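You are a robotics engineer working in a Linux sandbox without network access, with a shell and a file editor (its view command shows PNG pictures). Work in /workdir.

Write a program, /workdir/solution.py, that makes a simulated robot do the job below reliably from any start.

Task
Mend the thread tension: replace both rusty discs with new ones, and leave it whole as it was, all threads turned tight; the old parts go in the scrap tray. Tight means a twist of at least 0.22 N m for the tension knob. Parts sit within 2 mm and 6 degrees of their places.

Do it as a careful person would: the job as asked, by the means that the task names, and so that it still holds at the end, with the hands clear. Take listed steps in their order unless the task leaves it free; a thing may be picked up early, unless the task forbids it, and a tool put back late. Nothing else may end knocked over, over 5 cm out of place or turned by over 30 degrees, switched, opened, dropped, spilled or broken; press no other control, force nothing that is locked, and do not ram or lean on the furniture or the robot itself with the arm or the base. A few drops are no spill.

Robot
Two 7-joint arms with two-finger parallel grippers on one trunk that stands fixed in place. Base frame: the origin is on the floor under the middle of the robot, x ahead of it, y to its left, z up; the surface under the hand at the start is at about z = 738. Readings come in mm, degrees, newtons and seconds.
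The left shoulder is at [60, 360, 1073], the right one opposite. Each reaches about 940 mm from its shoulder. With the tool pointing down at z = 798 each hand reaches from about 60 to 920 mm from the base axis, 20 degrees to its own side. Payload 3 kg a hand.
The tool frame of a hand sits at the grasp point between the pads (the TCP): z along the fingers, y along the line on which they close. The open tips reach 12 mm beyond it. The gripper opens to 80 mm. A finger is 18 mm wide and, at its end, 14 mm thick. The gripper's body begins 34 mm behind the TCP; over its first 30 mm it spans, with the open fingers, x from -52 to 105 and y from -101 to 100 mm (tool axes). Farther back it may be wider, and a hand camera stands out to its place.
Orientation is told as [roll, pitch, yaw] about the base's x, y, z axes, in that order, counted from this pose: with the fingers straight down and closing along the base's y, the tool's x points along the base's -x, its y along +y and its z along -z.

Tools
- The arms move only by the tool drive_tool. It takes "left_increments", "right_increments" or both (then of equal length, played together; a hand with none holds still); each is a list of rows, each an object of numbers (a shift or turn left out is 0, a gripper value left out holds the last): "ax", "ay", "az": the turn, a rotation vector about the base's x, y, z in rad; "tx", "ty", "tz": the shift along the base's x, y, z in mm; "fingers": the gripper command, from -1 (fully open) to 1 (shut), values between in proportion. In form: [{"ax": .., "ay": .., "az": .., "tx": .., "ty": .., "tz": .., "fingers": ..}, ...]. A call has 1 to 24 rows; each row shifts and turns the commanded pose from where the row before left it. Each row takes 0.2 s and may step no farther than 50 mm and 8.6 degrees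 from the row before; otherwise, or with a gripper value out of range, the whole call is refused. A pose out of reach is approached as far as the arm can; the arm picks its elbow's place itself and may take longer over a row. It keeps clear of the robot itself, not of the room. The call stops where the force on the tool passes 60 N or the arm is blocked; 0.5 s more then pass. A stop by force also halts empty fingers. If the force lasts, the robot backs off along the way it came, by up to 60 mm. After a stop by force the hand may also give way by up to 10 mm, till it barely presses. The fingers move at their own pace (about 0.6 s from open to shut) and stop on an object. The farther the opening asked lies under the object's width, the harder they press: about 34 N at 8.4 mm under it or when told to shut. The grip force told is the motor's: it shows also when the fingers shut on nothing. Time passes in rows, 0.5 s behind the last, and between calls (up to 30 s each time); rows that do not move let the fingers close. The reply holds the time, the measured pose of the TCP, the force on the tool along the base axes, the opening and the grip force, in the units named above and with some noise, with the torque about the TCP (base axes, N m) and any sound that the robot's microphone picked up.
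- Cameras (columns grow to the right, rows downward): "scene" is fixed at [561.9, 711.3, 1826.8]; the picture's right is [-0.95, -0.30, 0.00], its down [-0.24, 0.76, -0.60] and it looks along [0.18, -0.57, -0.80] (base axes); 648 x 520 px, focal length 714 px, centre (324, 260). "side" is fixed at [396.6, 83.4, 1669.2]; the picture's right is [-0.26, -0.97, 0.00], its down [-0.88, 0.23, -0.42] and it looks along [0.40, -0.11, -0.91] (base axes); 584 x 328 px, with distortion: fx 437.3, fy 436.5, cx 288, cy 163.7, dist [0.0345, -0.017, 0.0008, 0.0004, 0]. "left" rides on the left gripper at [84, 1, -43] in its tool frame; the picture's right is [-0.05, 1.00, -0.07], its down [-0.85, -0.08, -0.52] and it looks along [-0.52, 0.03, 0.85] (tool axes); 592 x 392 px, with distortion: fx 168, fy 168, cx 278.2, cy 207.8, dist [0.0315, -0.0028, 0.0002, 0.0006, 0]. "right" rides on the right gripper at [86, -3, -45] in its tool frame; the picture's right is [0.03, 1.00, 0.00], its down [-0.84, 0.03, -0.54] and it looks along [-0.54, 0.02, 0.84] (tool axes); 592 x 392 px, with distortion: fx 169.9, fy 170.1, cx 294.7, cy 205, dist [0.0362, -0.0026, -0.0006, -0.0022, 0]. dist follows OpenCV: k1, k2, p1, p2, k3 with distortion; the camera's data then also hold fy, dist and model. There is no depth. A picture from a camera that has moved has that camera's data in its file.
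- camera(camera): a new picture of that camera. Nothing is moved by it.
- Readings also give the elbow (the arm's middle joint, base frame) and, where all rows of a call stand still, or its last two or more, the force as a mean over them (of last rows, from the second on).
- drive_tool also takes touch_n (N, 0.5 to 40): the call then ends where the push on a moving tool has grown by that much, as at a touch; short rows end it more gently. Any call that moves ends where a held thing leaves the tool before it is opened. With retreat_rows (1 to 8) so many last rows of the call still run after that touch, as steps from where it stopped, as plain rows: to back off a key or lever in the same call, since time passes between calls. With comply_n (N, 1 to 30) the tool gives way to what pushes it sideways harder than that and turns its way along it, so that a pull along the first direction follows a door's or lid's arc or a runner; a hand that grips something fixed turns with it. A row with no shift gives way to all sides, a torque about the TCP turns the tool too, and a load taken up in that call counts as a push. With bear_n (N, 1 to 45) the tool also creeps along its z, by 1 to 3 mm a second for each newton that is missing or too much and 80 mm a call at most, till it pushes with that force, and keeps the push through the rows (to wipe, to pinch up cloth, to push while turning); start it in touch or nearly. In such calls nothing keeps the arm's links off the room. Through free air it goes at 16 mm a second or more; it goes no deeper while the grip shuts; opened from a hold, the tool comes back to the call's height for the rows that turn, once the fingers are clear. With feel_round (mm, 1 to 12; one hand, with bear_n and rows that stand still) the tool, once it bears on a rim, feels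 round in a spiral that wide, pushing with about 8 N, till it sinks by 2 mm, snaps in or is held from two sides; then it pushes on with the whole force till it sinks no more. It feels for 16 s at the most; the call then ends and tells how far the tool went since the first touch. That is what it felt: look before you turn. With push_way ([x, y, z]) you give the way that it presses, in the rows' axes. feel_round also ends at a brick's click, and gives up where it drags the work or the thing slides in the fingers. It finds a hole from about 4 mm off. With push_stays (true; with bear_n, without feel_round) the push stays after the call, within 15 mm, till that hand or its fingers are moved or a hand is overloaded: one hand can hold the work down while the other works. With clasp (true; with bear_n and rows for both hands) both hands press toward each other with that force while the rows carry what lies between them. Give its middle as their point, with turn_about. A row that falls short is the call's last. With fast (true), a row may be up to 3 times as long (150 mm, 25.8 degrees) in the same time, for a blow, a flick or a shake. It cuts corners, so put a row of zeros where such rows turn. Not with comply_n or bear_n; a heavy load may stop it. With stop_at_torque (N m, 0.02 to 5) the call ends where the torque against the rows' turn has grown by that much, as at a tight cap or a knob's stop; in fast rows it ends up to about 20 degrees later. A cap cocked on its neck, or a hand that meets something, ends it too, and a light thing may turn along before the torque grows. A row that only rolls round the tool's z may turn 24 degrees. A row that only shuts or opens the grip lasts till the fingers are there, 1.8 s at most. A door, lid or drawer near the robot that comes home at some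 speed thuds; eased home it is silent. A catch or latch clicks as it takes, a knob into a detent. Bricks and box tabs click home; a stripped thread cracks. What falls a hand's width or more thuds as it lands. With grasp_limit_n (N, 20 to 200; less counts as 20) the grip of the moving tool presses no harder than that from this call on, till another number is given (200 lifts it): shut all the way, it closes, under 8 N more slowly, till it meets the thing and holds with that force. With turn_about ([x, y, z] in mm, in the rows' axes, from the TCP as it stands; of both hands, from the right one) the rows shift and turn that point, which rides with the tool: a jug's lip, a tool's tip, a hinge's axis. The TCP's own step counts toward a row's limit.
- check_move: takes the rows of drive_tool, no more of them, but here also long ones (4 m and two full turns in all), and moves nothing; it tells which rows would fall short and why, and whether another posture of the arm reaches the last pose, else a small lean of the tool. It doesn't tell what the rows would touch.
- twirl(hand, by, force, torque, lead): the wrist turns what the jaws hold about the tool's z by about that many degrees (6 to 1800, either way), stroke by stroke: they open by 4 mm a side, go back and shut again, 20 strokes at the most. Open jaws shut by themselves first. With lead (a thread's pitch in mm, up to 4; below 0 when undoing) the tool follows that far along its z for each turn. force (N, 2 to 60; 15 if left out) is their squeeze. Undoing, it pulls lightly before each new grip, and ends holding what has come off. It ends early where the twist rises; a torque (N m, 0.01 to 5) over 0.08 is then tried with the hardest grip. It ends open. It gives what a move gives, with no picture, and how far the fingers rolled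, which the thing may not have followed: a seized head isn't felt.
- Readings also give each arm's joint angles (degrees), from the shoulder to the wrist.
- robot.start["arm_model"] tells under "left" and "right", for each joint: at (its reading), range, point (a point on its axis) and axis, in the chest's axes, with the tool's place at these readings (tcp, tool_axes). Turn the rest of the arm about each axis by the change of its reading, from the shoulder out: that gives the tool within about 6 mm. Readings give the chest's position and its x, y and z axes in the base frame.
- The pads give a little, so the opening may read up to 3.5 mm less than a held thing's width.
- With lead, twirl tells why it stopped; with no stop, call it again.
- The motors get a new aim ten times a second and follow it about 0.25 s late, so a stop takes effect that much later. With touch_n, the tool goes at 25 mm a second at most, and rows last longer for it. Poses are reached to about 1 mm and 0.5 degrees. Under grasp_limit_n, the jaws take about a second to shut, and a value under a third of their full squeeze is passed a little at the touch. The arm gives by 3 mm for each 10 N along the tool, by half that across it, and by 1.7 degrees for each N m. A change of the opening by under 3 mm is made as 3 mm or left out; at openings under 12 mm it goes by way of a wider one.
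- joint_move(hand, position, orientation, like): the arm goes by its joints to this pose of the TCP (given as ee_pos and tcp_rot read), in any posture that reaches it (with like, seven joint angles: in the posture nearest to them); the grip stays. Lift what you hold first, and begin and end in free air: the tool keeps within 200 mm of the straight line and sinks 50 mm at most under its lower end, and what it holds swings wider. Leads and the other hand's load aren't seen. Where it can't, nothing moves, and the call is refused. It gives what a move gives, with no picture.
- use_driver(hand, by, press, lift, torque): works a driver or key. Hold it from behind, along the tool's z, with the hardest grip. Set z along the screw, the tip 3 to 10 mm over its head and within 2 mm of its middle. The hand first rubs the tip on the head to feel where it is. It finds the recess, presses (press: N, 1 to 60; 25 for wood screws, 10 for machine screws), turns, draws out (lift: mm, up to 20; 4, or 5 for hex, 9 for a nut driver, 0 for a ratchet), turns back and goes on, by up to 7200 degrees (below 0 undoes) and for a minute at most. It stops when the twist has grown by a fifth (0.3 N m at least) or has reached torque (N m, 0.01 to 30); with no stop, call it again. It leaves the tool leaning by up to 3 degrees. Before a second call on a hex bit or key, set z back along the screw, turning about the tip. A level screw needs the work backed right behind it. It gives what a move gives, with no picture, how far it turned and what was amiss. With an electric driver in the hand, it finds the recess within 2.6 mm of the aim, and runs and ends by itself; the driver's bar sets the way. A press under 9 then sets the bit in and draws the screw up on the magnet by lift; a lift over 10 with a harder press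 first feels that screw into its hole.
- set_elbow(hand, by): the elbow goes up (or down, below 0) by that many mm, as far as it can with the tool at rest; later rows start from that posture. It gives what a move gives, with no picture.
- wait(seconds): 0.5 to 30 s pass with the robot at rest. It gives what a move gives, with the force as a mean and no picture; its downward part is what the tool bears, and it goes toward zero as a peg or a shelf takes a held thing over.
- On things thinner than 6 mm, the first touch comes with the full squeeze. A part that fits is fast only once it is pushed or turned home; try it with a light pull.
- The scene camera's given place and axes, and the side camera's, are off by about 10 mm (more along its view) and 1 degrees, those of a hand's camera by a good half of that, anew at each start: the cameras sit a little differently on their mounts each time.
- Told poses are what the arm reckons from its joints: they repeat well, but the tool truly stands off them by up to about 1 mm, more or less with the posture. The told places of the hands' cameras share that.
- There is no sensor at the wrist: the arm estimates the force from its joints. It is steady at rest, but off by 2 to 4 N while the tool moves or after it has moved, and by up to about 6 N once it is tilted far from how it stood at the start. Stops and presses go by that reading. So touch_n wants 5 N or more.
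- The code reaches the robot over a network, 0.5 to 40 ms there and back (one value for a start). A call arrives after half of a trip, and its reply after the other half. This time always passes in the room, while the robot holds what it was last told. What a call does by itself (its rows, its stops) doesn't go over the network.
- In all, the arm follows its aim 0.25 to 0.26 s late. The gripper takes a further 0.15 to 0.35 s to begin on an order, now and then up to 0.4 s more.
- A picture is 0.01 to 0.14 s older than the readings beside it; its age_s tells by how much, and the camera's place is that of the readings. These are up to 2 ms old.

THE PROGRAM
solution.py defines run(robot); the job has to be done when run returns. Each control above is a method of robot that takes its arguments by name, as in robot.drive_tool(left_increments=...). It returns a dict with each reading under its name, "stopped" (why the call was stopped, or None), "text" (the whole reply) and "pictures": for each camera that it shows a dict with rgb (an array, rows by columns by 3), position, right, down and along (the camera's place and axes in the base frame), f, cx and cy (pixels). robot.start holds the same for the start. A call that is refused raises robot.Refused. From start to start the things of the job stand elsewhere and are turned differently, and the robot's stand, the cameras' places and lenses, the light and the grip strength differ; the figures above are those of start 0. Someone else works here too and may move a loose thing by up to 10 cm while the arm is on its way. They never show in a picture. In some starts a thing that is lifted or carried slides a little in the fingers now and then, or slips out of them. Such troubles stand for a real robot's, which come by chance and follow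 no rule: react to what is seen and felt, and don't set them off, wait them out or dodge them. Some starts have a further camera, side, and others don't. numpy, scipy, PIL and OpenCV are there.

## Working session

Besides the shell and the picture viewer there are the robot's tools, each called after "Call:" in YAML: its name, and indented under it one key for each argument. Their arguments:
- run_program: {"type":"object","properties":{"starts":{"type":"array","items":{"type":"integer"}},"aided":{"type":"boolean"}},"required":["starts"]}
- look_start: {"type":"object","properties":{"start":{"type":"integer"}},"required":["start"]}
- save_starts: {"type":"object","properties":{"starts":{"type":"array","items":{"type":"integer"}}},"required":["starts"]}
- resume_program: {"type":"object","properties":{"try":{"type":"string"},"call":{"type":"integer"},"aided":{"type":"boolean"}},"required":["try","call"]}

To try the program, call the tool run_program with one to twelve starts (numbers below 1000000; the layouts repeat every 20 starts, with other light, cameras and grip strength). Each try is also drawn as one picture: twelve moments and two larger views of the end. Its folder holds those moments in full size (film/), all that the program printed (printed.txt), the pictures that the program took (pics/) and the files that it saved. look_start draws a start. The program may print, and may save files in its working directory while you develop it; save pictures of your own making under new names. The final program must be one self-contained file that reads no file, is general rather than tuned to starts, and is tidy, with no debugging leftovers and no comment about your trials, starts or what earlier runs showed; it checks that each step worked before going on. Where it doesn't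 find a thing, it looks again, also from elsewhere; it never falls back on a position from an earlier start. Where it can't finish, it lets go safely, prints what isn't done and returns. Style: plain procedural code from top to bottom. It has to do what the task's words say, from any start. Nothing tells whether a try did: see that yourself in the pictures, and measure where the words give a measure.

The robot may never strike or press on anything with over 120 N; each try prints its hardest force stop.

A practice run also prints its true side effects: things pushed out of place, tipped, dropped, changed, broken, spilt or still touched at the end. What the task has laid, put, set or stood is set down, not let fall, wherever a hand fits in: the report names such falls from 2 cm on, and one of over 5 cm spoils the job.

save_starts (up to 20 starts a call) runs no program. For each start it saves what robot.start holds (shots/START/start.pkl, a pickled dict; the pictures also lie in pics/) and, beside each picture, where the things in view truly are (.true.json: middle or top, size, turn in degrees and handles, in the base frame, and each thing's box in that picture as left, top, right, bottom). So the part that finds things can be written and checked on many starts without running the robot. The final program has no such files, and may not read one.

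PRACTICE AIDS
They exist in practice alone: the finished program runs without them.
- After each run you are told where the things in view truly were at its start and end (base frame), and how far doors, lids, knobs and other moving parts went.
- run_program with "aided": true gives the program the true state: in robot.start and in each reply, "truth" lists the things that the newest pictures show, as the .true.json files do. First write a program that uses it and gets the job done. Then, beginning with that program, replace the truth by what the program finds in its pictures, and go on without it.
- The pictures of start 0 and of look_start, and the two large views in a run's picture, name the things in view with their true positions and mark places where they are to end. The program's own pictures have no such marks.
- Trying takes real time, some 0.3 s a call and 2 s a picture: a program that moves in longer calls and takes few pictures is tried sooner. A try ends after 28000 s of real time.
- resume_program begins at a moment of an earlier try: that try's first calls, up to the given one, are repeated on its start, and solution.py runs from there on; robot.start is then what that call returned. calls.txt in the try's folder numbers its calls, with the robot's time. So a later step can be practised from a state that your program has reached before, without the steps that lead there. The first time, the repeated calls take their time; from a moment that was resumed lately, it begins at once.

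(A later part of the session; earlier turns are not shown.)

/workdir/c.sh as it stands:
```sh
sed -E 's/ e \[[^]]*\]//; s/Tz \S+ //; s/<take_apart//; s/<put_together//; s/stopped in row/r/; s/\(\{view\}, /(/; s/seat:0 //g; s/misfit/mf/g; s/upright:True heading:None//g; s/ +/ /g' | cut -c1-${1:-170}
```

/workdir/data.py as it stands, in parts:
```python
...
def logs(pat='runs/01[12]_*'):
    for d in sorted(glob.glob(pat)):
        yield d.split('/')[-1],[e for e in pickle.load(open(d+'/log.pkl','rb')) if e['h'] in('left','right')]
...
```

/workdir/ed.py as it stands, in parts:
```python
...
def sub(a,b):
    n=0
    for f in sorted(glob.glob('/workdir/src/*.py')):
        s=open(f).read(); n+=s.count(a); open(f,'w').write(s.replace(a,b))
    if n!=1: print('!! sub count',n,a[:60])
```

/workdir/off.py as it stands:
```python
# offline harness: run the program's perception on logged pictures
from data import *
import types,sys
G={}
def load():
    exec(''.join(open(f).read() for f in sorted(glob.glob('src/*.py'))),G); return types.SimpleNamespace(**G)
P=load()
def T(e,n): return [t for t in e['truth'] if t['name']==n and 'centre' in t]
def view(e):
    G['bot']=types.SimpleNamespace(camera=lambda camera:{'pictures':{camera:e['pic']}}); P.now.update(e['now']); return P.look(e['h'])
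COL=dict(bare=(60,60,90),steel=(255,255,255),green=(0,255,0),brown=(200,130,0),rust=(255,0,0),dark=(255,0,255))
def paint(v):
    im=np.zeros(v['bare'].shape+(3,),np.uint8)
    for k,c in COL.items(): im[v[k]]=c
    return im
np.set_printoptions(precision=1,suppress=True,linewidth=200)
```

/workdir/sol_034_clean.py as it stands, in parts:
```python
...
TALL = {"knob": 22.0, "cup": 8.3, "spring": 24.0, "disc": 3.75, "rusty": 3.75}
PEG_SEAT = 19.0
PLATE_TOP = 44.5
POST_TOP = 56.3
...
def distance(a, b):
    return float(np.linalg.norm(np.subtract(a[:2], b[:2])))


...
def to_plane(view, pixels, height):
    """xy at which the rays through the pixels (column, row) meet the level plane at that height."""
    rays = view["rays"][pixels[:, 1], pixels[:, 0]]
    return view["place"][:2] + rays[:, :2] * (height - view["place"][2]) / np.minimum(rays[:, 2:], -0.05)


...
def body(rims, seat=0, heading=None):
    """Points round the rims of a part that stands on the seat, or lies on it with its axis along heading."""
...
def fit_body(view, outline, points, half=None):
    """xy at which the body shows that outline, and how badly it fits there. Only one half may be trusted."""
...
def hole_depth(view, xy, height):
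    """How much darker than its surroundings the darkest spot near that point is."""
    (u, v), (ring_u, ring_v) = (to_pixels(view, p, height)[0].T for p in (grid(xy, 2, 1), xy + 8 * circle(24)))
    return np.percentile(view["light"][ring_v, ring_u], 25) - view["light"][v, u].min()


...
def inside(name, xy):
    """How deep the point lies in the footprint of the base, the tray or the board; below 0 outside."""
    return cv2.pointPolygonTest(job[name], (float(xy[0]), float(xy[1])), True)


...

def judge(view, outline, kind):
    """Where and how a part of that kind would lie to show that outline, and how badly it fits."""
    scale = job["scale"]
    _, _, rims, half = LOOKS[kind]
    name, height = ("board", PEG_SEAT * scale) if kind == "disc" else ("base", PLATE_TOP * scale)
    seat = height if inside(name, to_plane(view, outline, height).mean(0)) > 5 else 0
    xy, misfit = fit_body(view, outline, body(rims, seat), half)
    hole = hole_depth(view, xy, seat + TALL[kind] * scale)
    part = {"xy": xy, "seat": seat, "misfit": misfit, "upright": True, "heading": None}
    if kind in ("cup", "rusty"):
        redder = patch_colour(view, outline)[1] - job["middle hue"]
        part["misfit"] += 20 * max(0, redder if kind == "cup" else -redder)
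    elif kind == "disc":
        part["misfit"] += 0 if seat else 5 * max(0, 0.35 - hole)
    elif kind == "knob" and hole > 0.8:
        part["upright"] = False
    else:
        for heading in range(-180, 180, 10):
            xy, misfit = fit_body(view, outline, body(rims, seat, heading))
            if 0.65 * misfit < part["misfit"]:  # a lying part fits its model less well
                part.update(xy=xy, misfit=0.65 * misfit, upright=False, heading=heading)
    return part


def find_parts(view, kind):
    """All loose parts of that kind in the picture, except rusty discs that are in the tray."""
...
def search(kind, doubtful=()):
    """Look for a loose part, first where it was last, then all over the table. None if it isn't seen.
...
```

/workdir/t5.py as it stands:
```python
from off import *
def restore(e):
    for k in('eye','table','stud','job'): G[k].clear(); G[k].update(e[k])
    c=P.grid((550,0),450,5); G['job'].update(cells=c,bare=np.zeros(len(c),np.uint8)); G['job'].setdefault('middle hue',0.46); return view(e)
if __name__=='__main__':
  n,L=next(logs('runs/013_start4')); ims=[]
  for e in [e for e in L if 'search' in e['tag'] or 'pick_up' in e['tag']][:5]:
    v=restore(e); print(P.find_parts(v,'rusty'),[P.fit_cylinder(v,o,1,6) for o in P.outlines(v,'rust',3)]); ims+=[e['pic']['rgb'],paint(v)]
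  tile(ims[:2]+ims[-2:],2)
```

Call:
resume_program:
  try: "035_start130"
  call: 102

```text
start 130: the program ran to its end; ended at 159 s after 0 calls; force stops 1, the hardest at 60 N; side effects: tension knob is still touched; picture: runs/037_start130/film.png
truly, at the start (base frame, mm): tension disc middle [824.0, -113.0, 771.0], turned -81.0 degrees; tension disc middle [826.0, -181.0, 771.0], turned -97.0 degrees; spring cup middle [748.0, 55.0, 821.0], turned -79.0 degrees; tension spring middle [748.0, 55.0, 833.0], turned -79.0 degrees; tension knob middle [748.0, 55.0, 858.0], turned 55.0 degrees; rusty disc middle [748.0, 55.0, 810.0], turned -79.0 degrees; rusty disc middle [748.0, 55.0, 814.0], turned -79.0 degrees; scrap tray top [654.0, 241.0, 753.0], turned -65.0 degrees; scrap tray middle [654.0, 241.0, 762.0], turned -65.0 degrees; peg board middle [825.0, -147.0, 763.0], turned -89.0 degrees; leaflet middle [969.0, 93.0, 890.0], turned -79.0 degrees
truly, at the end (base frame, mm): tension disc middle [824.0, -113.0, 771.0], turned -81.0 degrees; tension disc middle [826.0, -181.0, 771.0], turned -97.0 degrees; spring cup middle [748.0, 55.0, 821.0], turned -79.0 degrees; tension spring middle [748.0, 55.0, 833.0], turned -79.0 degrees; tension knob middle [566.0, 135.0, 901.0], turned -34.0 degrees; rusty disc middle [748.0, 55.0, 810.0], turned -79.0 degrees; rusty disc middle [748.0, 55.0, 814.0], turned -79.0 degrees; scrap tray top [654.0, 241.0, 753.0], turned -65.0 degrees; scrap tray middle [654.0, 241.0, 762.0], turned -65.0 degrees; leaflet middle [969.0, 93.0, 890.0], turned -79.0 degrees; peg board middle [825.0, -147.0, 763.0], turned -89.0 degrees
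None ['time: 159.1', 'left_ee_pos: [565.8, 135.0, 903.8]', 'left_tcp_rot: [0.4, 0.0, 0.2]', 'left_force: [2.3, 1.2, 0.4]', 'left_torque: [-0.11, 0.08, 0.18]', 'left_finger_gap: 29.2', 'left_finger_force: 63.4', "left joints allow a turn about the tool's z of: [270.0, -100.0]", 'stops so far: 1, the hardest at 60 N']
```

Call:
resume_program:
  try: "035_start130"
  call: 70

```text
start 130: the program ran to its end; ended at 101 s after 0 calls; force stops 1, the hardest at 60 N; side effects: the hand isn't clear of tension knob; picture: runs/038_start130/film.png
truly, at the start (base frame, mm): tension disc middle [824.0, -113.0, 771.0], turned -81.0 degrees; tension disc middle [826.0, -181.0, 771.0], turned -97.0 degrees; spring cup middle [748.0, 55.0, 821.0], turned -79.0 degrees; tension spring middle [748.0, 55.0, 833.0], turned -79.0 degrees; tension knob middle [748.0, 55.0, 858.0], turned 55.0 degrees; rusty disc middle [748.0, 55.0, 810.0], turned -79.0 degrees; rusty disc middle [748.0, 55.0, 814.0], turned -79.0 degrees; scrap tray top [654.0, 241.0, 753.0], turned -65.0 degrees; scrap tray middle [654.0, 241.0, 762.0], turned -65.0 degrees; peg board middle [825.0, -147.0, 763.0], turned -89.0 degrees; leaflet middle [969.0, 93.0, 890.0], turned -79.0 degrees
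truly, at the end (base frame, mm): tension disc middle [824.0, -113.0, 771.0], turned -81.0 degrees; tension disc middle [826.0, -181.0, 771.0], turned -97.0 degrees; spring cup middle [748.0, 55.0, 821.0], turned -79.0 degrees; tension spring middle [748.0, 55.0, 833.0], turned -79.0 degrees; tension knob middle [748.0, 55.0, 860.0], turned -125.0 degrees; rusty disc middle [748.0, 55.0, 810.0], turned -79.0 degrees; rusty disc middle [748.0, 55.0, 814.0], turned -79.0 degrees; scrap tray top [654.0, 241.0, 753.0], turned -65.0 degrees; leaflet middle [969.0, 93.0, 890.0], turned -79.0 degrees; scrap tray middle [654.0, 241.0, 762.0], turned -65.0 degrees; peg board middle [825.0, -147.0, 763.0], turned -89.0 degrees
None ['time: 101.5', 'left_ee_pos: [747.8, 55.3, 863.1]', 'left_tcp_rot: [0.0, 0.2, 90.2]', 'left_force: [0.9, 0.5, -0.5]', 'left_mean force: [1.22, 0.58, -1.58]', 'left_torque: [-0.1, -0.05, 0.08]', 'left_finger_gap: 42.3', 'left_finger_force: 0.1', "left joints allow a turn about the tool's z of: [340.0, -20.0]", 'stops so far: 1, the hardest at 60 N']
```

```bash
cd /workdir && grep -n "unscrew" runs/036_start130/trace.txt | cut -c1-170 | sed 's/<take_off_knob//; s/<take_apart//' | head -34
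```

```text
64:75.1   l travel<unscrew 7 [746.1  55.5 154.6] e [-0.  -0.4 -0.1] [0.0, -0.1, -0.1] F [1.6, -0.6, 0.1] Tz 0.04 g 48.3
65:76.7   l unscrew 5 [746.2  55.5 154.3] e [ 0.1 -0.4 -0.4] [0.2, 0.1, -90.2] F [0.4, 0.4, 0.5] Tz 0.17 g 48.3
66:79.0   l unscrew 9 [746.7  56.2 111.4] e [0.6 0.3 0.1] [0.2, 0.1, -90.1] F [0.5, -0.7, -0.1] Tz 0.15 g 48.3
67:80.5   l set_fingers<unscrew 3 [747.6  56.1 111.5] e [1.5 0.2 0.2] [0.3, 0.1, -90.0] F [4.4, -1.7, 0.0] Tz 0.1 g 29.2
68:83.2   l unscrew 11 [747.7  54.6 111.9] e [ 1.6 -1.3  0.1] [0.3, 0.0, 89.7] F [9.3, -5.2, 1.2] Tz 0.15 g 29.2
69:84.0   l unscrew 1 [747.7  54.6 111.9] e [ 0.  -0.8  0.1] [0.4, 0.0, 89.7] F [5.2, -3.5, 1.4] Tz 0.15 g 29.2
70:85.9   l set_fingers<unscrew 3 [747.7  54.6 111.8] e [ 0.  -0.8  0. ] [0.4, 0.0, 89.7] F [1.9, -0.4, 1.0] Tz 0.15 g 42.3
71:88.2   l unscrew 9 [747.9  55.  111.9] e [ 0.2 -0.4  0.1] [-0.3, 0.0, -90.7] F [1.7, 0.6, 0.1] Tz 0.18 g 42.3
72:89.0   l settle<unscrew 1 [747.9  56.  111.6] e [ 0.2  0.6 -0.2] [0.0, -0.1, -89.6] F [1.4, -1.7, 0.4] Tz 0.14 g 42.3
73:90.3   l set_fingers<unscrew 3 [747.8  55.7 111.9] e [0.1 0.4 0.1] [0.0, -0.1, -89.6] F [0.4, -0.2, 0.8] Tz 0.2 g 29.2
74:93.8   l unscrew 11 [747.7  55.5 112.4] e [0.  0.1 0.1] [0.0, -0.1, 90.5] F [0.6, -0.4, -0.4] Tz 0.14 g 29.2
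75:94.5   l unscrew 1 [747.7  55.5 112.4] e [-0.  -0.1  0.1] [0.0, 0.0, 90.4] F [2.3, -2.9, -2.7] Tz 0.14 g 29.2
76:96.6   l set_fingers<unscrew 3 [747.8  55.4 112.6] e [ 0.  -0.2  0.3] [0.0, 0.0, 90.4] F [1.6, -0.3, 0.3] Tz 0.06 g 42.2
77:98.9   l unscrew 9 [747.7  55.3 113. ] e [-0.  -0.3  0.7] [0.3, 0.1, -89.9] F [1.5, 0.3, 0.0] Tz 0.1 g 42.2
78:100.4   l set_fingers<unscrew 3 [747.6  56.2 112.5] e [-0.1  0.6  0.2] [0.2, 0.1, -89.8] F [-1.4, 1.4, 1.3] Tz 0.05 g 29.2
79:103.1   l unscrew 11 [747.5  54.4 112.9] e [-0.2 -1.2  0.1] [0.2, 0.1, 90.7] F [2.5, -2.3, -1.7] Tz 0.06 g 29.2
80:103.9   l unscrew 1 [747.5  54.4 112.9] e [-0.  -0.9  0.1] [0.2, 0.1, 90.7] F [2.5, -2.0, -1.6] Tz 0.06 g 29.2
81:105.6   l set_fingers<unscrew 3 [747.9  55.5 114.1] e [0.4 0.2 1.3] [0.3, 0.1, 90.6] F [2.5, 1.1, -1.3] Tz 0.01 g 42.3
82:107.9   l unscrew 9 [747.3  55.5 113.5] e [-0.2  0.2  0.7] [0.1, -0.1, -89.8] F [1.4, -1.1, -0.3] Tz 0.04 g 42.3
83:109.4   l set_fingers<unscrew 3 [747.6  55.7 113.7] e [0.1 0.4 0.9] [0.1, -0.1, -89.6] F [0.9, -0.1, -0.6] Tz 0.08 g 29.2
84:112.9   l unscrew 11 [747.7  55.  114.1] e [ 0.2 -0.3  0.8] [0.0, -0.1, 90.3] F [0.6, 0.8, 0.1] Tz 0.04 g 29.2
85:113.6   l unscrew 1 [747.7  55.  114.1] e [ 0.  -0.4  0.8] [0.0, -0.1, 90.2] F [0.5, 0.9, 0.2] Tz 0.04 g 29.2
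86:115.7   l set_fingers<unscrew 3 [747.6  55.  115. ] e [-0.1 -0.4  1.7] [0.0, -0.1, 90.3] F [0.0, 0.2, 1.9] Tz 0.09 g 42.3
87:118.0   l unscrew 9 [748.   55.9 114.6] e [0.3 0.5 1.3] [0.3, 0.1, -90.0] F [1.5, 0.7, 0.2] Tz 0.16 g 42.3
88:118.8   l settle<unscrew 1 [747.4  54.5 113.4] e [-0.3 -0.9  0.1] [0.3, 0.1, -89.6] F [1.7, -1.0, -0.4] Tz 0.06 g 42.3
89:119.5   l settle<unscrew 1 [747.9  56.3 112.9] e [ 0.2  0.9 -0.4] [-0.4, -0.3, -89.5] F [0.3, -0.1, -0.6] Tz 0.14 g 42.3
90:120.2   l settle<unscrew 1 [747.7  54.9 114.5] e [ 0.  -0.5  1.2] [0.3, 0.1, -90.0] F [1.2, -1.6, 0.3] Tz 0.04 g 42.3
91:122.2   l set_fingers<unscrew 3 [747.9  55.  114.4] e [ 0.2 -0.4  1.1] [0.3, 0.1, -90.0] F [1.3, -1.6, 0.3] Tz 0.05 g 29.2
92:125.0   l unscrew 11 [747.5  55.9 115. ] e [-0.2  0.5  1.2] [0.3, -0.1, 90.3] F [2.5, 2.1, -0.3] Tz 0.03 g 29.2
93:125.7   l unscrew 1 [747.5  55.9 115. ] e [-0.2  0.4  1.2] [0.3, -0.1, 90.3] F [2.3, 2.0, -0.2] Tz 0.04 g 29.2
94:127.0   l set_fingers<unscrew 3 [747.2  55.  114.4] e [-0.5 -0.5  0.6] [0.3, -0.1, 89.8] F [1.5, -0.2, -0.6] Tz 0.05 g 42.3
95:129.3   l unscrew 9 [747.3  55.5 115. ] e [-0.4  0.   1.2] [0.2, 0.3, -90.3] F [1.5, 0.0, 0.0] Tz -0.01 g 42.3
96:130.1   l settle<unscrew 1 [747.2  55.  114.6] e [-0.5 -0.5  0.8] [0.1, 0.2, -89.9] F [2.1, 0.4, 0.4] Tz 0.02 g 42.3
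97:130.8   l settle<unscrew 1 [748.5  55.2 113.3] e [ 0.8 -0.2 -0.5] [0.0, -0.3, -89.8] F [1.2, -0.9, -0.6] Tz 0.09 g 42.3
```

Call:
resume_program:
  try: "035_start130"
  call: 69

```text
start 130: the program ran to its end; ended at 99 s after 0 calls; force stops 1, the hardest at 60 N; side effects: tension knob is still touched; picture: runs/039_start130/film.png
truly, at the start (base frame, mm): tension disc middle [824.0, -113.0, 771.0], turned -81.0 degrees; tension disc middle [826.0, -181.0, 771.0], turned -97.0 degrees; spring cup middle [748.0, 55.0, 821.0], turned -79.0 degrees; tension spring middle [748.0, 55.0, 833.0], turned -79.0 degrees; tension knob middle [748.0, 55.0, 858.0], turned 55.0 degrees; rusty disc middle [748.0, 55.0, 810.0], turned -79.0 degrees; rusty disc middle [748.0, 55.0, 814.0], turned -79.0 degrees; scrap tray top [654.0, 241.0, 753.0], turned -65.0 degrees; scrap tray middle [654.0, 241.0, 762.0], turned -65.0 degrees; peg board middle [825.0, -147.0, 763.0], turned -89.0 degrees; leaflet middle [969.0, 93.0, 890.0], turned -79.0 degrees
truly, at the end (base frame, mm): tension disc middle [824.0, -113.0, 771.0], turned -81.0 degrees; tension disc middle [826.0, -181.0, 771.0], turned -97.0 degrees; spring cup middle [748.0, 55.0, 821.0], turned -79.0 degrees; tension spring middle [748.0, 55.0, 833.0], turned -79.0 degrees; tension knob middle [748.0, 55.0, 860.0], turned -125.0 degrees; rusty disc middle [748.0, 55.0, 810.0], turned -79.0 degrees; rusty disc middle [748.0, 55.0, 814.0], turned -79.0 degrees; scrap tray top [654.0, 241.0, 753.0], turned -65.0 degrees; leaflet middle [969.0, 93.0, 890.0], turned -79.0 degrees; scrap tray middle [654.0, 241.0, 762.0], turned -65.0 degrees; peg board middle [825.0, -147.0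, 763.0], turned -89.0 degrees
None ['time: 99.0', 'left_ee_pos: [747.6, 55.3, 862.8]', 'left_tcp_rot: [0.0, 0.2, 90.2]', 'left_force: [1.2, 0.9, -1.1]', 'left_torque: [-0.12, 0.11, 0.06]', 'left_finger_gap: 29.2', 'left_finger_force: 63.4', "left joints allow a turn about the tool's z of: [340.0, -20.0]", 'stops so far: 1, the hardest at 60 N']
```

Call:
resume_program:
  try: "035_start130"
  call: 56

```text
start 130: the program ran to its end; ended at 77 s after 0 calls; force stops 1, the hardest at 60 N; side effects: tension knob is still touched; picture: runs/040_start130/film.png
truly, at the start (base frame, mm): tension disc middle [824.0, -113.0, 771.0], turned -81.0 degrees; tension disc middle [826.0, -181.0, 771.0], turned -97.0 degrees; spring cup middle [748.0, 55.0, 821.0], turned -79.0 degrees; tension spring middle [748.0, 55.0, 833.0], turned -79.0 degrees; tension knob middle [748.0, 55.0, 858.0], turned 55.0 degrees; rusty disc middle [748.0, 55.0, 810.0], turned -79.0 degrees; rusty disc middle [748.0, 55.0, 814.0], turned -79.0 degrees; scrap tray top [654.0, 241.0, 753.0], turned -65.0 degrees; scrap tray middle [654.0, 241.0, 762.0], turned -65.0 degrees; peg board middle [825.0, -147.0, 763.0], turned -89.0 degrees; leaflet middle [969.0, 93.0, 890.0], turned -79.0 degrees
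truly, at the end (base frame, mm): tension disc middle [824.0, -113.0, 771.0], turned -81.0 degrees; tension disc middle [826.0, -181.0, 771.0], turned -97.0 degrees; spring cup middle [748.0, 55.0, 821.0], turned -79.0 degrees; tension spring middle [748.0, 55.0, 833.0], turned -79.0 degrees; tension knob middle [748.0, 55.0, 858.0], turned 55.0 degrees; rusty disc middle [748.0, 55.0, 810.0], turned -79.0 degrees; rusty disc middle [748.0, 55.0, 814.0], turned -79.0 degrees; scrap tray top [654.0, 241.0, 753.0], turned -65.0 degrees; leaflet middle [969.0, 93.0, 890.0], turned -79.0 degrees; scrap tray middle [654.0, 241.0, 762.0], turned -65.0 degrees; peg board middle [825.0, -147.0, 763.0], turned -89.0 degrees
None ['time: 76.8', 'left_ee_pos: [747.6, 56.3, 861.3]', 'left_tcp_rot: [0.2, 0.0, -89.8]', 'left_force: [2.8, -1.0, 1.5]', 'left_mean force: [2.57, -1.11, 1.44]', 'left_torque: [0.13, -0.2, 0.04]', 'left_finger_gap: 29.2', 'left_finger_force: 64.5', "left joints allow a turn about the tool's z of: [160.0, -200.0]", 'stops so far: 1, the hardest at 60 N']
```

Call:
resume_program:
  try: "035_start130"
  call: 13

```text
start 130: the program ran to its end; ended at 16 s after 0 calls; force stops 0; side effects: none; picture: runs/041_start130/film.png
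truly, at the start (base frame, mm): tension disc middle [824.0, -113.0, 771.0], turned -81.0 degrees; tension disc middle [826.0, -181.0, 771.0], turned -97.0 degrees; spring cup middle [748.0, 55.0, 821.0], turned -79.0 degrees; tension spring middle [748.0, 55.0, 833.0], turned -79.0 degrees; tension knob middle [748.0, 55.0, 858.0], turned 55.0 degrees; rusty disc middle [748.0, 55.0, 810.0], turned -79.0 degrees; rusty disc middle [748.0, 55.0, 814.0], turned -79.0 degrees; scrap tray top [654.0, 241.0, 753.0], turned -65.0 degrees; scrap tray middle [654.0, 241.0, 762.0], turned -65.0 degrees; peg board middle [825.0, -147.0, 763.0], turned -89.0 degrees; leaflet middle [969.0, 93.0, 890.0], turned -79.0 degrees
truly, at the end (base frame, mm): tension disc middle [824.0, -113.0, 771.0], turned -81.0 degrees; tension disc middle [826.0, -181.0, 771.0], turned -97.0 degrees; spring cup middle [748.0, 55.0, 821.0], turned -79.0 degrees; tension spring middle [748.0, 55.0, 833.0], turned -79.0 degrees; tension knob middle [748.0, 55.0, 858.0], turned 55.0 degrees; rusty disc middle [748.0, 55.0, 810.0], turned -79.0 degrees; rusty disc middle [748.0, 55.0, 814.0], turned -79.0 degrees; scrap tray top [654.0, 241.0, 753.0], turned -65.0 degrees; scrap tray middle [654.0, 241.0, 762.0], turned -65.0 degrees
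None ['time: 15.7', 'left_ee_pos: [420.0, 450.4, 1037.9]', 'left_tcp_rot: [0.0, 0.1, 0.0]', 'left_force: [0.9, -1.1, -0.3]', 'left_torque: [0.09, -0.05, 0.04]', 'left_finger_gap: 80.1', 'left_finger_force: 0.1', "right joints allow a turn about the tool's z of: [150.0, -260.0]"]
```

```bash
cd /workdir && head -40 runs/036_start130/trace.txt | cut -c1-150
```

```text
1.2   r park<travel<survey 1 [ 557.4 -203.   344.4] e [ 0.  -0.1 -0.1] [0.1, 0.1, 0.0] F [0.1, 0.0, 0.0] Tz 0.01 g 80.1
3.4   r park<travel<survey 8 [ 419.  -450.4  299.6] e [-1.  -0.4 -0.4] [0.2, -0.1, 0.1] F [-0.3, 0.6, 0.3] Tz -0.04 g 80.1
5.1   l travel<survey 6 [519.8  59.7 289.7] e [-0.2 -0.3 -0.3] [0.2, 0.0, 0.0] F [1.3, 0.1, -0.4] Tz 0.1 g 80.1
5.1 # pic 0 left survey n_disc[824,-113,771] n_disc[826,-181,771] ng_cup[748,55,821] spring[748,55,833] n_knob[748,55,858] y_disc[748,55,810] y_disc[7
6.7   l travel<survey 5 [330.1 120.1 289.7] e [ 0.1  0.1 -0.3] [-0.1, -0.2, 0.0] F [1.4, -0.7, 0.4] Tz 0.02 g 80.1
6.7 # pic 1 left survey n_disc[824,-113,771] n_disc[826,-181,771] ng_cup[748,55,821] spring[748,55,833] n_knob[748,55,858] y_disc[748,55,810] y_disc[7
7.5   l park<travel<survey 1 [330.2 120.1 290.2] e [0.2 0.1 0.5] [0.0, 0.0, 0.0] F [1.7, -1.5, 0.1] Tz 0.04 g 80.1
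9.9   l park<travel<survey 9 [419.5 450.3 299. ] e [-0.5  0.3 -1. ] [-0.2, 0.1, -0.1] F [2.3, 0.0, 0.3] Tz -0.02 g 80.1
12.2   r travel<survey 9 [ 329.4 -120.   289.3] e [-0.6  0.  -0.7] [-0.2, 0.0, -0.1] F [-0.3, -0.5, 2.3] Tz -0.02 g 80.1
12.2 # pic 2 right survey n_disc[824,-113,771] n_disc[826,-181,771] ng_cup[748,55,821] spring[748,55,833] n_knob[748,55,858] y_disc[748,55,810] y_disc
14.2   r travel<survey 6 [ 540.6 -100.5  289. ] e [ 0.6 -0.5 -1. ] [0.0, 0.1, 0.0] F [0.2, 1.1, 0.8] Tz -0.21 g 80.1
14.9   r settle<travel<survey 1 [ 539.  -100.1  290.2] e [-1.  -0.1  0.2] [0.1, 0.0, 0.0] F [-0.5, 1.6, 0.5] Tz -0.12 g 80.1
15.6   r settle<travel<survey 1 [ 539.1 -100.1  290.1] e [-0.9 -0.1  0.1] [0.1, 0.1, 0.0] F [-0.7, 1.5, 0.4] Tz -0.11 g 80.1
15.6 # pic 3 right survey n_disc[824,-113,771] n_disc[826,-181,771] ng_cup[748,55,821] spring[748,55,833] n_knob[748,55,858] y_disc[748,55,810] y_disc
17.2   r travel<survey 5 [ 459.  -279.7  289.9] e [-1.   0.3 -0.1] [0.2, -0.1, 0.1] F [0.5, -0.6, 1.1] Tz -0.04 g 80.1
18.0   r settle<travel<survey 1 [ 460.1 -280.4  290.4] e [ 0.1 -0.4  0.4] [0.1, 0.0, 0.0] F [-0.2, 0.0, 0.5] Tz -0.12 g 80.1
18.0 # pic 4 right survey n_disc[824,-113,771] n_disc[826,-181,771] ng_cup[748,55,821] spring[748,55,833] n_knob[748,55,858] y_disc[748,55,810] y_disc
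18.8   r park<travel<survey 1 [ 460.1 -280.3  290.4] e [ 0.1 -0.3  0. ] [0.1, 0.0, 0.0] F [-0.3, 0.0, 0.6] Tz -0.12 g 80.1
20.5   r park<travel<survey 5 [ 419.6 -450.5  300.7] e [-0.4 -0.5  0.7] [-0.1, 0.1, 0.0] F [-0.8, 0.2, -0.2] Tz -0.05 g 80.1
22.0   l travel<survey 5 [459.8 279.5 289.5] e [-0.2 -0.5 -0.5] [0.2, 0.1, 0.0] F [1.4, 0.0, -0.2] Tz 0.16 g 80.1
22.0 # pic 5 left survey n_disc[824,-113,771] n_disc[826,-181,771] ng_cup[748,55,821] spring[748,55,833] n_knob[748,55,858] y_disc[748,55,810] y_disc[
23.6   l travel<survey 5 [620.4 219.7 289.9] e [ 0.4 -0.3 -0.1] [0.1, 0.2, 0.0] F [0.4, 0.0, 0.4] Tz 0.05 g 80.1
23.6 # pic 6 left survey n_disc[824,-113,771] n_disc[826,-181,771] ng_cup[748,55,821] spring[748,55,833] n_knob[748,55,858] y_disc[748,55,810] y_disc[
23.6 * free_spot ((420, 150), 110) -> [420. 150.]
26.3   l travel<calibrate 10 [419.4 150.4 157. ] e [-0.6  0.4  0.3] [0.0, 0.0, 0.0] F [0.6, 0.3, 0.5] Tz 0.1 g 23.8
27.4   l calibrate 3 [419.  150.3  44.7] e [-1.   0.3 -0.3] [0.0, 0.1, 0.0] F [0.8, -0.8, -0.4] Tz 0.05 g 23.8
30.5   l touch_down<calibrate 24 [420.3 150.4  23.6] e [ 0.3  0.4 43.6] [0.0, 0.0, 0.0] F [0.8, 0.3, 0.5] Tz 0.14 g 23.8 STOP stopped in row 13 (left 
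31.2   l touch_down<calibrate 1 [419.8 150.5  30.1] e [-0.5  0.1 -0.5] [0.0, 0.1, 0.0] F [0.8, -0.6, 0.6] Tz 0.05 g 23.8
33.0   l touch_down<calibrate 24 [420.  150.4  23.6] e [-0.3  0.  43.6] [0.0, 0.0, 0.0] F [-0.7, -0.2, 1.6] Tz 0.2 g 23.8 STOP stopped in row 6 (left 
33.7   l calibrate 1 [419.6 150.4  23.5] e [-0.4  0.  -0.5] [0.0, 0.1, 0.0] F [1.5, 1.7, -1.4] Tz 0.07 g 23.8
34.8   l set_fingers<calibrate 3 [419.6 150.2  23.8] e [-0.4 -0.2 -0.2] [0.0, 0.0, 0.0] F [1.4, 1.6, -0.9] Tz 0.0 g 23.8
34.8 # pic 7 left pad_rays<calibrate n_disc[824,-113,771] n_disc[826,-181,771] ng_cup[748,55,821] spring[748,55,833] n_knob[748,55,858] y_disc[748,55,
36.8   l set_fingers<calibrate 3 [419.6 150.2  23.8] e [-0.4 -0.2 -0.2] [0.0, 0.0, 0.0] F [1.6, 1.7, -0.8] Tz 0.0 g 76.3
36.8 # pic 8 left pad_rays<calibrate n_disc[824,-113,771] n_disc[826,-181,771] ng_cup[748,55,821] spring[748,55,833] n_knob[748,55,858] y_disc[748,55,
36.8 * calibrate (left) -> None
36.8 * free_spot ((420, -150), 110) -> [ 470. -140.]
38.7   l park<travel<calibrate 5 [419.6 150.1 199.8] e [-0.4 -0.3 -0.2] [0.0, 0.0, 0.0] F [1.0, 0.2, -1.7] Tz -0.02 g 76.3
40.8   l park<travel<calibrate 8 [419.7 450.8 300. ] e [-0.3  0.8  0. ] [-0.2, 0.0, 0.0] F [1.7, -0.7, -0.3] Tz 0.15 g 76.3
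43.7   r travel<calibrate 12 [ 470.4 -140.3  157.4] e [ 0.4 -0.3  0.7] [-0.4, 0.2, -0.1] F [0.1, 0.2, 0.2] Tz -0.09 g 23.6
44.8   r calibrate 3 [ 470.1 -139.9   45.2] e [0.1 0.1 0.2] [-0.4, 0.3, -0.1] F [-0.2, -0.3, -0.5] Tz -0.21 g 23.6
```

Call:
resume_program:
  try: "035_start130"
  call: 36

```text
start 130: the program ran to its end; ended at 46 s after 0 calls; force stops 1, the hardest at 60 N; side effects: none; picture: runs/042_start130/film.png
truly, at the start (base frame, mm): tension disc middle [824.0, -113.0, 771.0], turned -81.0 degrees; tension disc middle [826.0, -181.0, 771.0], turned -97.0 degrees; spring cup middle [748.0, 55.0, 821.0], turned -79.0 degrees; tension spring middle [748.0, 55.0, 833.0], turned -79.0 degrees; tension knob middle [748.0, 55.0, 858.0], turned 55.0 degrees; rusty disc middle [748.0, 55.0, 810.0], turned -79.0 degrees; rusty disc middle [748.0, 55.0, 814.0], turned -79.0 degrees; scrap tray top [654.0, 241.0, 753.0], turned -65.0 degrees; scrap tray middle [654.0, 241.0, 762.0], turned -65.0 degrees; peg board middle [825.0, -147.0, 763.0], turned -89.0 degrees; leaflet middle [969.0, 93.0, 890.0], turned -79.0 degrees
truly, at the end (base frame, mm): tension disc middle [824.0, -113.0, 771.0], turned -81.0 degrees; tension disc middle [826.0, -181.0, 771.0], turned -97.0 degrees; spring cup middle [748.0, 55.0, 821.0], turned -79.0 degrees; tension spring middle [748.0, 55.0, 833.0], turned -79.0 degrees; tension knob middle [748.0, 55.0, 858.0], turned 55.0 degrees; rusty disc middle [748.0, 55.0, 810.0], turned -79.0 degrees; rusty disc middle [748.0, 55.0, 814.0], turned -79.0 degrees; scrap tray top [654.0, 241.0, 753.0], turned -65.0 degrees; peg board middle [825.0, -147.0, 763.0], turned -89.0 degrees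; scrap tray middle [654.0, 241.0, 762.0], turned -65.0 degrees
stopped in row 13 (right hand): the force on the tool changed by as much as was asked; the commanded pose now lies on the row's line, as far along as the tool got ['time: 46.0', 'left_ee_pos: [420.0, 450.0, 1049.4]', 'left_tcp_rot: [0.1, 0.0, 0.1]', 'left_force: [0.7, -0.3, -1.0]', 'left_torque: [0.12, 0.02, -0.11]', 'left_finger_gap: 76.3', 'left_finger_force: 0.1', "right joints allow a turn about the tool's z of: [140.0, -280.0]", 'stops so far: 1, the hardest at 60 N', "stopped in row 13 (right hand): the force on the tool changed by as much as was asked; the commanded pose now lies on the row's line, as far along as "]
```

Call:
resume_program:
  try: "035_start130"
  call: 24

```text
start 130: the program ran to its end; ended at 29 s after 0 calls; force stops 0; side effects: none; picture: runs/043_start130/film.png
truly, at the start (base frame, mm): tension disc middle [824.0, -113.0, 771.0], turned -81.0 degrees; tension disc middle [826.0, -181.0, 771.0], turned -97.0 degrees; spring cup middle [748.0, 55.0, 821.0], turned -79.0 degrees; tension spring middle [748.0, 55.0, 833.0], turned -79.0 degrees; tension knob middle [748.0, 55.0, 858.0], turned 55.0 degrees; rusty disc middle [748.0, 55.0, 810.0], turned -79.0 degrees; rusty disc middle [748.0, 55.0, 814.0], turned -79.0 degrees; scrap tray top [654.0, 241.0, 753.0], turned -65.0 degrees; scrap tray middle [654.0, 241.0, 762.0], turned -65.0 degrees; peg board middle [825.0, -147.0, 763.0], turned -89.0 degrees; leaflet middle [969.0, 93.0, 890.0], turned -79.0 degrees
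truly, at the end (base frame, mm): tension disc middle [824.0, -113.0, 771.0], turned -81.0 degrees; tension disc middle [826.0, -181.0, 771.0], turned -97.0 degrees; spring cup middle [748.0, 55.0, 821.0], turned -79.0 degrees; tension spring middle [748.0, 55.0, 833.0], turned -79.0 degrees; tension knob middle [748.0, 55.0, 858.0], turned 55.0 degrees; rusty disc middle [748.0, 55.0, 810.0], turned -79.0 degrees; rusty disc middle [748.0, 55.0, 814.0], turned -79.0 degrees; scrap tray top [654.0, 241.0, 753.0], turned -65.0 degrees; scrap tray middle [654.0, 241.0, 762.0], turned -65.0 degrees
stopped in row 13 (left hand): the force on the tool changed by as much as was asked; the commanded pose now lies on the row's line, as far along as the tool got ['time: 28.8', 'left_ee_pos: [419.7, 150.1, 761.6]', 'left_tcp_rot: [0.0, 0.0, 0.1]', 'left_force: [1.3, -0.5, 0.6]', 'left_torque: [0.04, 0.06, 0.06]', 'left_finger_gap: 23.8', 'left_finger_force: 0.1', "left joints allow a turn about the tool's z of: [290.0, -140.0]", "stopped in row 13 (left hand): the force on the tool changed by as much as was asked; the commanded pose now lies on the row's line, as far along as t"]
```

Call:
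resume_program:
  try: "035_start130"
  call: 31

```text
start 130: the program ran to its end; ended at 35 s after 0 calls; force stops 1, the hardest at 60 N; side effects: none; picture: runs/044_start130/film.png
truly, at the start (base frame, mm): tension disc middle [824.0, -113.0, 771.0], turned -81.0 degrees; tension disc middle [826.0, -181.0, 771.0], turned -97.0 degrees; spring cup middle [748.0, 55.0, 821.0], turned -79.0 degrees; tension spring middle [748.0, 55.0, 833.0], turned -79.0 degrees; tension knob middle [748.0, 55.0, 858.0], turned 55.0 degrees; rusty disc middle [748.0, 55.0, 810.0], turned -79.0 degrees; rusty disc middle [748.0, 55.0, 814.0], turned -79.0 degrees; scrap tray top [654.0, 241.0, 753.0], turned -65.0 degrees; scrap tray middle [654.0, 241.0, 762.0], turned -65.0 degrees; peg board middle [825.0, -147.0, 763.0], turned -89.0 degrees; leaflet middle [969.0, 93.0, 890.0], turned -79.0 degrees
truly, at the end (base frame, mm): tension disc middle [824.0, -113.0, 771.0], turned -81.0 degrees; tension disc middle [826.0, -181.0, 771.0], turned -97.0 degrees; spring cup middle [748.0, 55.0, 821.0], turned -79.0 degrees; tension spring middle [748.0, 55.0, 833.0], turned -79.0 degrees; tension knob middle [748.0, 55.0, 858.0], turned 55.0 degrees; rusty disc middle [748.0, 55.0, 810.0], turned -79.0 degrees; rusty disc middle [748.0, 55.0, 814.0], turned -79.0 degrees; scrap tray top [654.0, 241.0, 753.0], turned -65.0 degrees; scrap tray middle [654.0, 241.0, 762.0], turned -65.0 degrees
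None ['taken']
```

Call:
resume_program:
  try: "035_start130"
  call: 26

```text
start 130: the program ran to its end; ended at 31 s after 0 calls; force stops 1, the hardest at 60 N; side effects: none; picture: runs/045_start130/film.png
truly, at the start (base frame, mm): tension disc middle [824.0, -113.0, 771.0], turned -81.0 degrees; tension disc middle [826.0, -181.0, 771.0], turned -97.0 degrees; spring cup middle [748.0, 55.0, 821.0], turned -79.0 degrees; tension spring middle [748.0, 55.0, 833.0], turned -79.0 degrees; tension knob middle [748.0, 55.0, 858.0], turned 55.0 degrees; rusty disc middle [748.0, 55.0, 810.0], turned -79.0 degrees; rusty disc middle [748.0, 55.0, 814.0], turned -79.0 degrees; scrap tray top [654.0, 241.0, 753.0], turned -65.0 degrees; scrap tray middle [654.0, 241.0, 762.0], turned -65.0 degrees; peg board middle [825.0, -147.0, 763.0], turned -89.0 degrees; leaflet middle [969.0, 93.0, 890.0], turned -79.0 degrees
truly, at the end (base frame, mm): tension disc middle [824.0, -113.0, 771.0], turned -81.0 degrees; tension disc middle [826.0, -181.0, 771.0], turned -97.0 degrees; spring cup middle [748.0, 55.0, 821.0], turned -79.0 degrees; tension spring middle [748.0, 55.0, 833.0], turned -79.0 degrees; tension knob middle [748.0, 55.0, 858.0], turned 55.0 degrees; rusty disc middle [748.0, 55.0, 810.0], turned -79.0 degrees; rusty disc middle [748.0, 55.0, 814.0], turned -79.0 degrees; scrap tray top [654.0, 241.0, 753.0], turned -65.0 degrees; scrap tray middle [654.0, 241.0, 762.0], turned -65.0 degrees
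stopped in row 6 (left hand): the force on the tool passed its limit at 60 N (the readings are from after the stop); the commanded pose is now the measured one ['time: 31.2', 'left_ee_pos: [420.3, 149.9, 761.6]', 'left_tcp_rot: [0.0, 0.0, 0.1]', 'left_force: [1.2, -0.6, 1.4]', 'left_torque: [0.13, 0.0, 0.13]', 'left_finger_gap: 23.8', 'left_finger_force: 0.1', "left joints allow a turn about the tool's z of: [290.0, -140.0]", 'stops so far: 1, the hardest at 60 N', 'stopped in row 6 (left hand): the force on the tool passed its limit at 60 N (the readings are from after the stop); the commanded pose is now the mea']
```

```bash
cd /workdir && cat > solution.py <<'P'
import re
def run(robot):
    for step in (1.5,2,3,5):
        o=[]
        for k in range(24):
            r=robot.drive_tool(left_increments=[{'tz':-step}]*24,touch_n=6)
            m=re.search(r'limit at (\d+)',r['stopped'] or ''); o.append(m[1] if m else '.')
            robot.drive_tool(left_increments=[{'tz':7+0.37*k,'tx':(-1)**k*0.3*k}])
        print(step,*o)
P
```

```text
(no output)
```

Call:
resume_program:
  try: "035_start130"
  call: 25

```text
start 130: the program ran to its end; ended at 285 s after 192 calls; force stops 5, the hardest at 60 N; side effects: none; picture: runs/046_start130/film.png
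truly, at the start (base frame, mm): tension disc middle [824.0, -113.0, 771.0], turned -81.0 degrees; tension disc middle [826.0, -181.0, 771.0], turned -97.0 degrees; spring cup middle [748.0, 55.0, 821.0], turned -79.0 degrees; tension spring middle [748.0, 55.0, 833.0], turned -79.0 degrees; tension knob middle [748.0, 55.0, 858.0], turned 55.0 degrees; rusty disc middle [748.0, 55.0, 810.0], turned -79.0 degrees; rusty disc middle [748.0, 55.0, 814.0], turned -79.0 degrees; scrap tray top [654.0, 241.0, 753.0], turned -65.0 degrees; scrap tray middle [654.0, 241.0, 762.0], turned -65.0 degrees; peg board middle [825.0, -147.0, 763.0], turned -89.0 degrees; leaflet middle [969.0, 93.0, 890.0], turned -79.0 degrees
truly, at the end (base frame, mm): tension disc middle [824.0, -113.0, 771.0], turned -81.0 degrees; tension disc middle [826.0, -181.0, 771.0], turned -97.0 degrees; spring cup middle [748.0, 55.0, 821.0], turned -79.0 degrees; tension spring middle [748.0, 55.0, 833.0], turned -79.0 degrees; tension knob middle [748.0, 55.0, 858.0], turned 55.0 degrees; rusty disc middle [748.0, 55.0, 810.0], turned -79.0 degrees; rusty disc middle [748.0, 55.0, 814.0], turned -79.0 degrees; scrap tray top [654.0, 241.0, 753.0], turned -65.0 degrees; scrap tray middle [654.0, 241.0, 762.0], turned -65.0 degrees
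1.5 . . . . . . . . . . . . . . . . . . . . . . . .
2 . . . . . . . . . . . . . . . . . . . . . . . .
3 . . . . . . . . . . 60 . . . 60 . . . . . . . . .
5 . . . . 60 . . . . . 60 . . . . . 60 . . . . . . .
```

```bash
cd /workdir && cat ed.py && ls src && python - <<'P'
from ed import *
sub('PEG_SEAT = 19.0\n','BOARD_TOP = 9.5\nPEG_SEAT = 19.0\n')
sub('''def judge(view, outline, kind):
    """Where and how a part of that kind would lie to show that outline, and how badly it fits."""
    scale = job["scale"]
    _, _, rims, half = LOOKS[kind]
    name, height = ("board", PEG_SEAT * scale) if kind == "disc" else ("base", PLATE_TOP * scale)
    seat = height if inside(name, to_plane(view, outline, height).mean(0)) > 5 else 0
    xy, misfit = fit_body(view, outline, body(rims, seat), half)
    hole = hole_depth(view, xy, seat + TALL[kind] * scale)
''','''def from_pegs(xy):
    """How far the point is from the nearer of the board's two pegs."""
    board = job["board"]
    length = max(board[1] - board[0], board[2] - board[1], key=np.linalg.norm)
    return min(distance(xy, board.mean(0) + along * length) for along in (-0.26, 0.26))


def seat_of(view, outline, kind):
    """Height of what the part with that outline rests on: a peg, the board, the tension's plate or the table."""
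    peg, board, plate = (height * job["scale"] for height in (PEG_SEAT, BOARD_TOP, PLATE_TOP))
    if kind != "disc":
        return plate if inside("base", to_plane(view, outline, plate).mean(0)) > 5 else 0
    if from_pegs(to_plane(view, outline, peg).mean(0)) < 14:
        return peg
    return board if inside("board", to_plane(view, outline, board).mean(0)) > -3 else 0


def judge(view, outline, kind):
    """Where and how a part of that kind would lie to show that outline, and how badly it fits."""
    _, _, rims, half = LOOKS[kind]
    seat = seat_of(view, outline, kind)
    xy, misfit = fit_body(view, outline, body(rims, seat), half)
    hole = hole_depth(view, xy, seat + TALL[kind] * job["scale"])
''')
P
cat t21.py | head -40; cat data.py
```

```text
import re,glob
def setfn(name,code):
    """replace (or delete) a top-level function in src/"""
    for f in sorted(glob.glob('/workdir/src/*.py')):
        s=open(f).read(); m=re.search(r'^def %s\(.*?(?=^def |^# -|\Z)'%name,s,re.S|re.M)
        if m:
            open(f,'w').write(s[:m.start()]+(code.strip('\n')+'\n\n\n' if code.strip() else '')+s[m.end():]); return
    raise SystemExit('no function '+name)
def sub(a,b):
    n=0
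    for f in sorted(glob.glob('/workdir/src/*.py')):
        s=open(f).read(); n+=s.count(a); open(f,'w').write(s.replace(a,b))
    if n!=1: print('!! sub count',n,a[:60])
a_head.py
b_motion.py
c_see.py
d_prepare.py
e_parts.py
f_steps.py
from t5 import *
import glob,collections,time
C=collections.Counter(); t0=time.time(); k=0
for d in sorted(glob.glob('runs/032*')+glob.glob('runs/020*')):
  n,L=next(logs(d))
  for i,e in enumerate(L):
    t=T(e,'tension spring'); cup=T(e,'spring cup')
    if not e['stud'] or not e['tag'].startswith(('look_closely','search')): continue
    v=restore(e); F=P.find_parts(v,'spring'); k+=1
    c=np.array(t[0]['centre'][:2]) if t else np.zeros(2)
    for f in F:
        if P.distance(f['xy'],c)>15:
            o=min((x for x in e['truth'] if 'centre' in x),key=lambda x:P.distance(x['centre'],f['xy']),default=dict(name='none',centre=f['xy']))
            C['FP',o['name'],int(P.distance(o['centre'],f['xy'])/20)*20,round(f['misfit']),e['tag'][:4]]+=1
    if not t or P.distance(c,e['stud']['left'])<80 or (cup and P.distance(c,cup[0]['centre'])<35): continue
    if P.distance(c,v['place'])>1.3*v['place'][2] or not P.to_pixels(v,c+20*P.circle(8),10)[1].all(): continue
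    close=e['tag'].startswith('look_closely') and P.distance(c+(P.eye[e['h']][0]-28,0),P.position(e['h']))<12
    F=[f for f in F if P.distance(f['xy'],c)<15]
    C['close' if close else 'far',bool(F),bool(close and F and F[0]['upright']==(t[0]['tilt']!=90))]+=1
for x in sorted(C,key=str): print(x,C[x])
print(k,(time.time()-t0)/k)
import pickle,glob,numpy as np,cv2
def logs(pat='runs/01[12]_*'):
    for d in sorted(glob.glob(pat)):
        yield d.split('/')[-1],[e for e in pickle.load(open(d+'/log.pkl','rb')) if e['h'] in('left','right')]
def tile(ims,cols,out='/tmp/a.png'):
    h=max(i.shape[0] for i in ims);w=max(i.shape[1] for i in ims)
    W=np.zeros((h*((len(ims)+cols-1)//cols),w*cols,3),np.uint8)
    for i,im in enumerate(ims):
        if im.ndim==2: im=np.dstack([im]*3)
        W[i//cols*h:i//cols*h+im.shape[0],i%cols*w:i%cols*w+im.shape[1]]=np.clip(im,0,255)
    cv2.imwrite(out,W[...,::-1])
def lab(im,t):
    im=np.ascontiguousarray(np.clip(im,0,255).astype(np.uint8)); cv2.putText(im,t,(2,12),0,.4,(255,255,0)); return im
```

```bash
cd /workdir && cat t5.py | head -20 && cat > t22.py <<'P'
from t5 import *
import collections
out=collections.defaultdict(list)
for d in sorted(glob.glob('runs/02[2369]*')+glob.glob('runs/033*')):
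  n,L=next(logs(d))
  for i,e in enumerate(L):
    if not e['stud'] or not e['tag'].startswith(('look_closely<fetch<fit','search<fetch<fit')): continue
    if P.distance(e['job']['board'].mean(0),e['now'][e['h']+'_ee_pos'])>70: continue
    v=restore(e); F=P.find_parts(v,'disc')
    if not F: print('none',n,i,e['tag'])
    for f in F: out[e['tag'][:4]].append((round(P.from_pegs(f['xy']),1),n,i,round(f['seat'])))
for k,v in out.items(): print(k,len(v),np.percentile([x[0] for x in v],[50,90,99]),sorted(v)[-6:])
P
python t22.py
```

```text
from off import *
def restore(e):
    for k in('eye','table','stud','job'): G[k].clear(); G[k].update(e[k])
    c=P.grid((550,0),450,5); G['job'].update(cells=c,bare=np.zeros(len(c),np.uint8)); G['job'].setdefault('middle hue',0.46); return view(e)
if __name__=='__main__':
  n,L=next(logs('runs/013_start4')); ims=[]
  for e in [e for e in L if 'search' in e['tag'] or 'pick_up' in e['tag']][:5]:
    v=restore(e); print(P.find_parts(v,'rusty'),[P.fit_cylinder(v,o,1,6) for o in P.outlines(v,'rust',3)]); ims+=[e['pic']['rgb'],paint(v)]
  tile(ims[:2]+ims[-2:],2)
sear 162 [1.7 2.4 2.8] [(2.8, '023_start80', 21, 19), (2.8, '033_start108', 20, 21), (2.8, '033_start108', 22, 21), (2.8, '033_start109', 19, 20), (2.9, '026_start81', 19, 19), (3.8, '026_start89', 21, 20)]
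look 153 [1.7 2.4 2.9] [(2.5, '033_start108', 23, 21), (2.6, '026_start88', 22, 21), (2.6, '033_start113', 22, 20), (2.9, '022_start68', 20, 21), (3.0, '022_start65', 22, 19), (3.0, '026_start82', 20, 19)]
```

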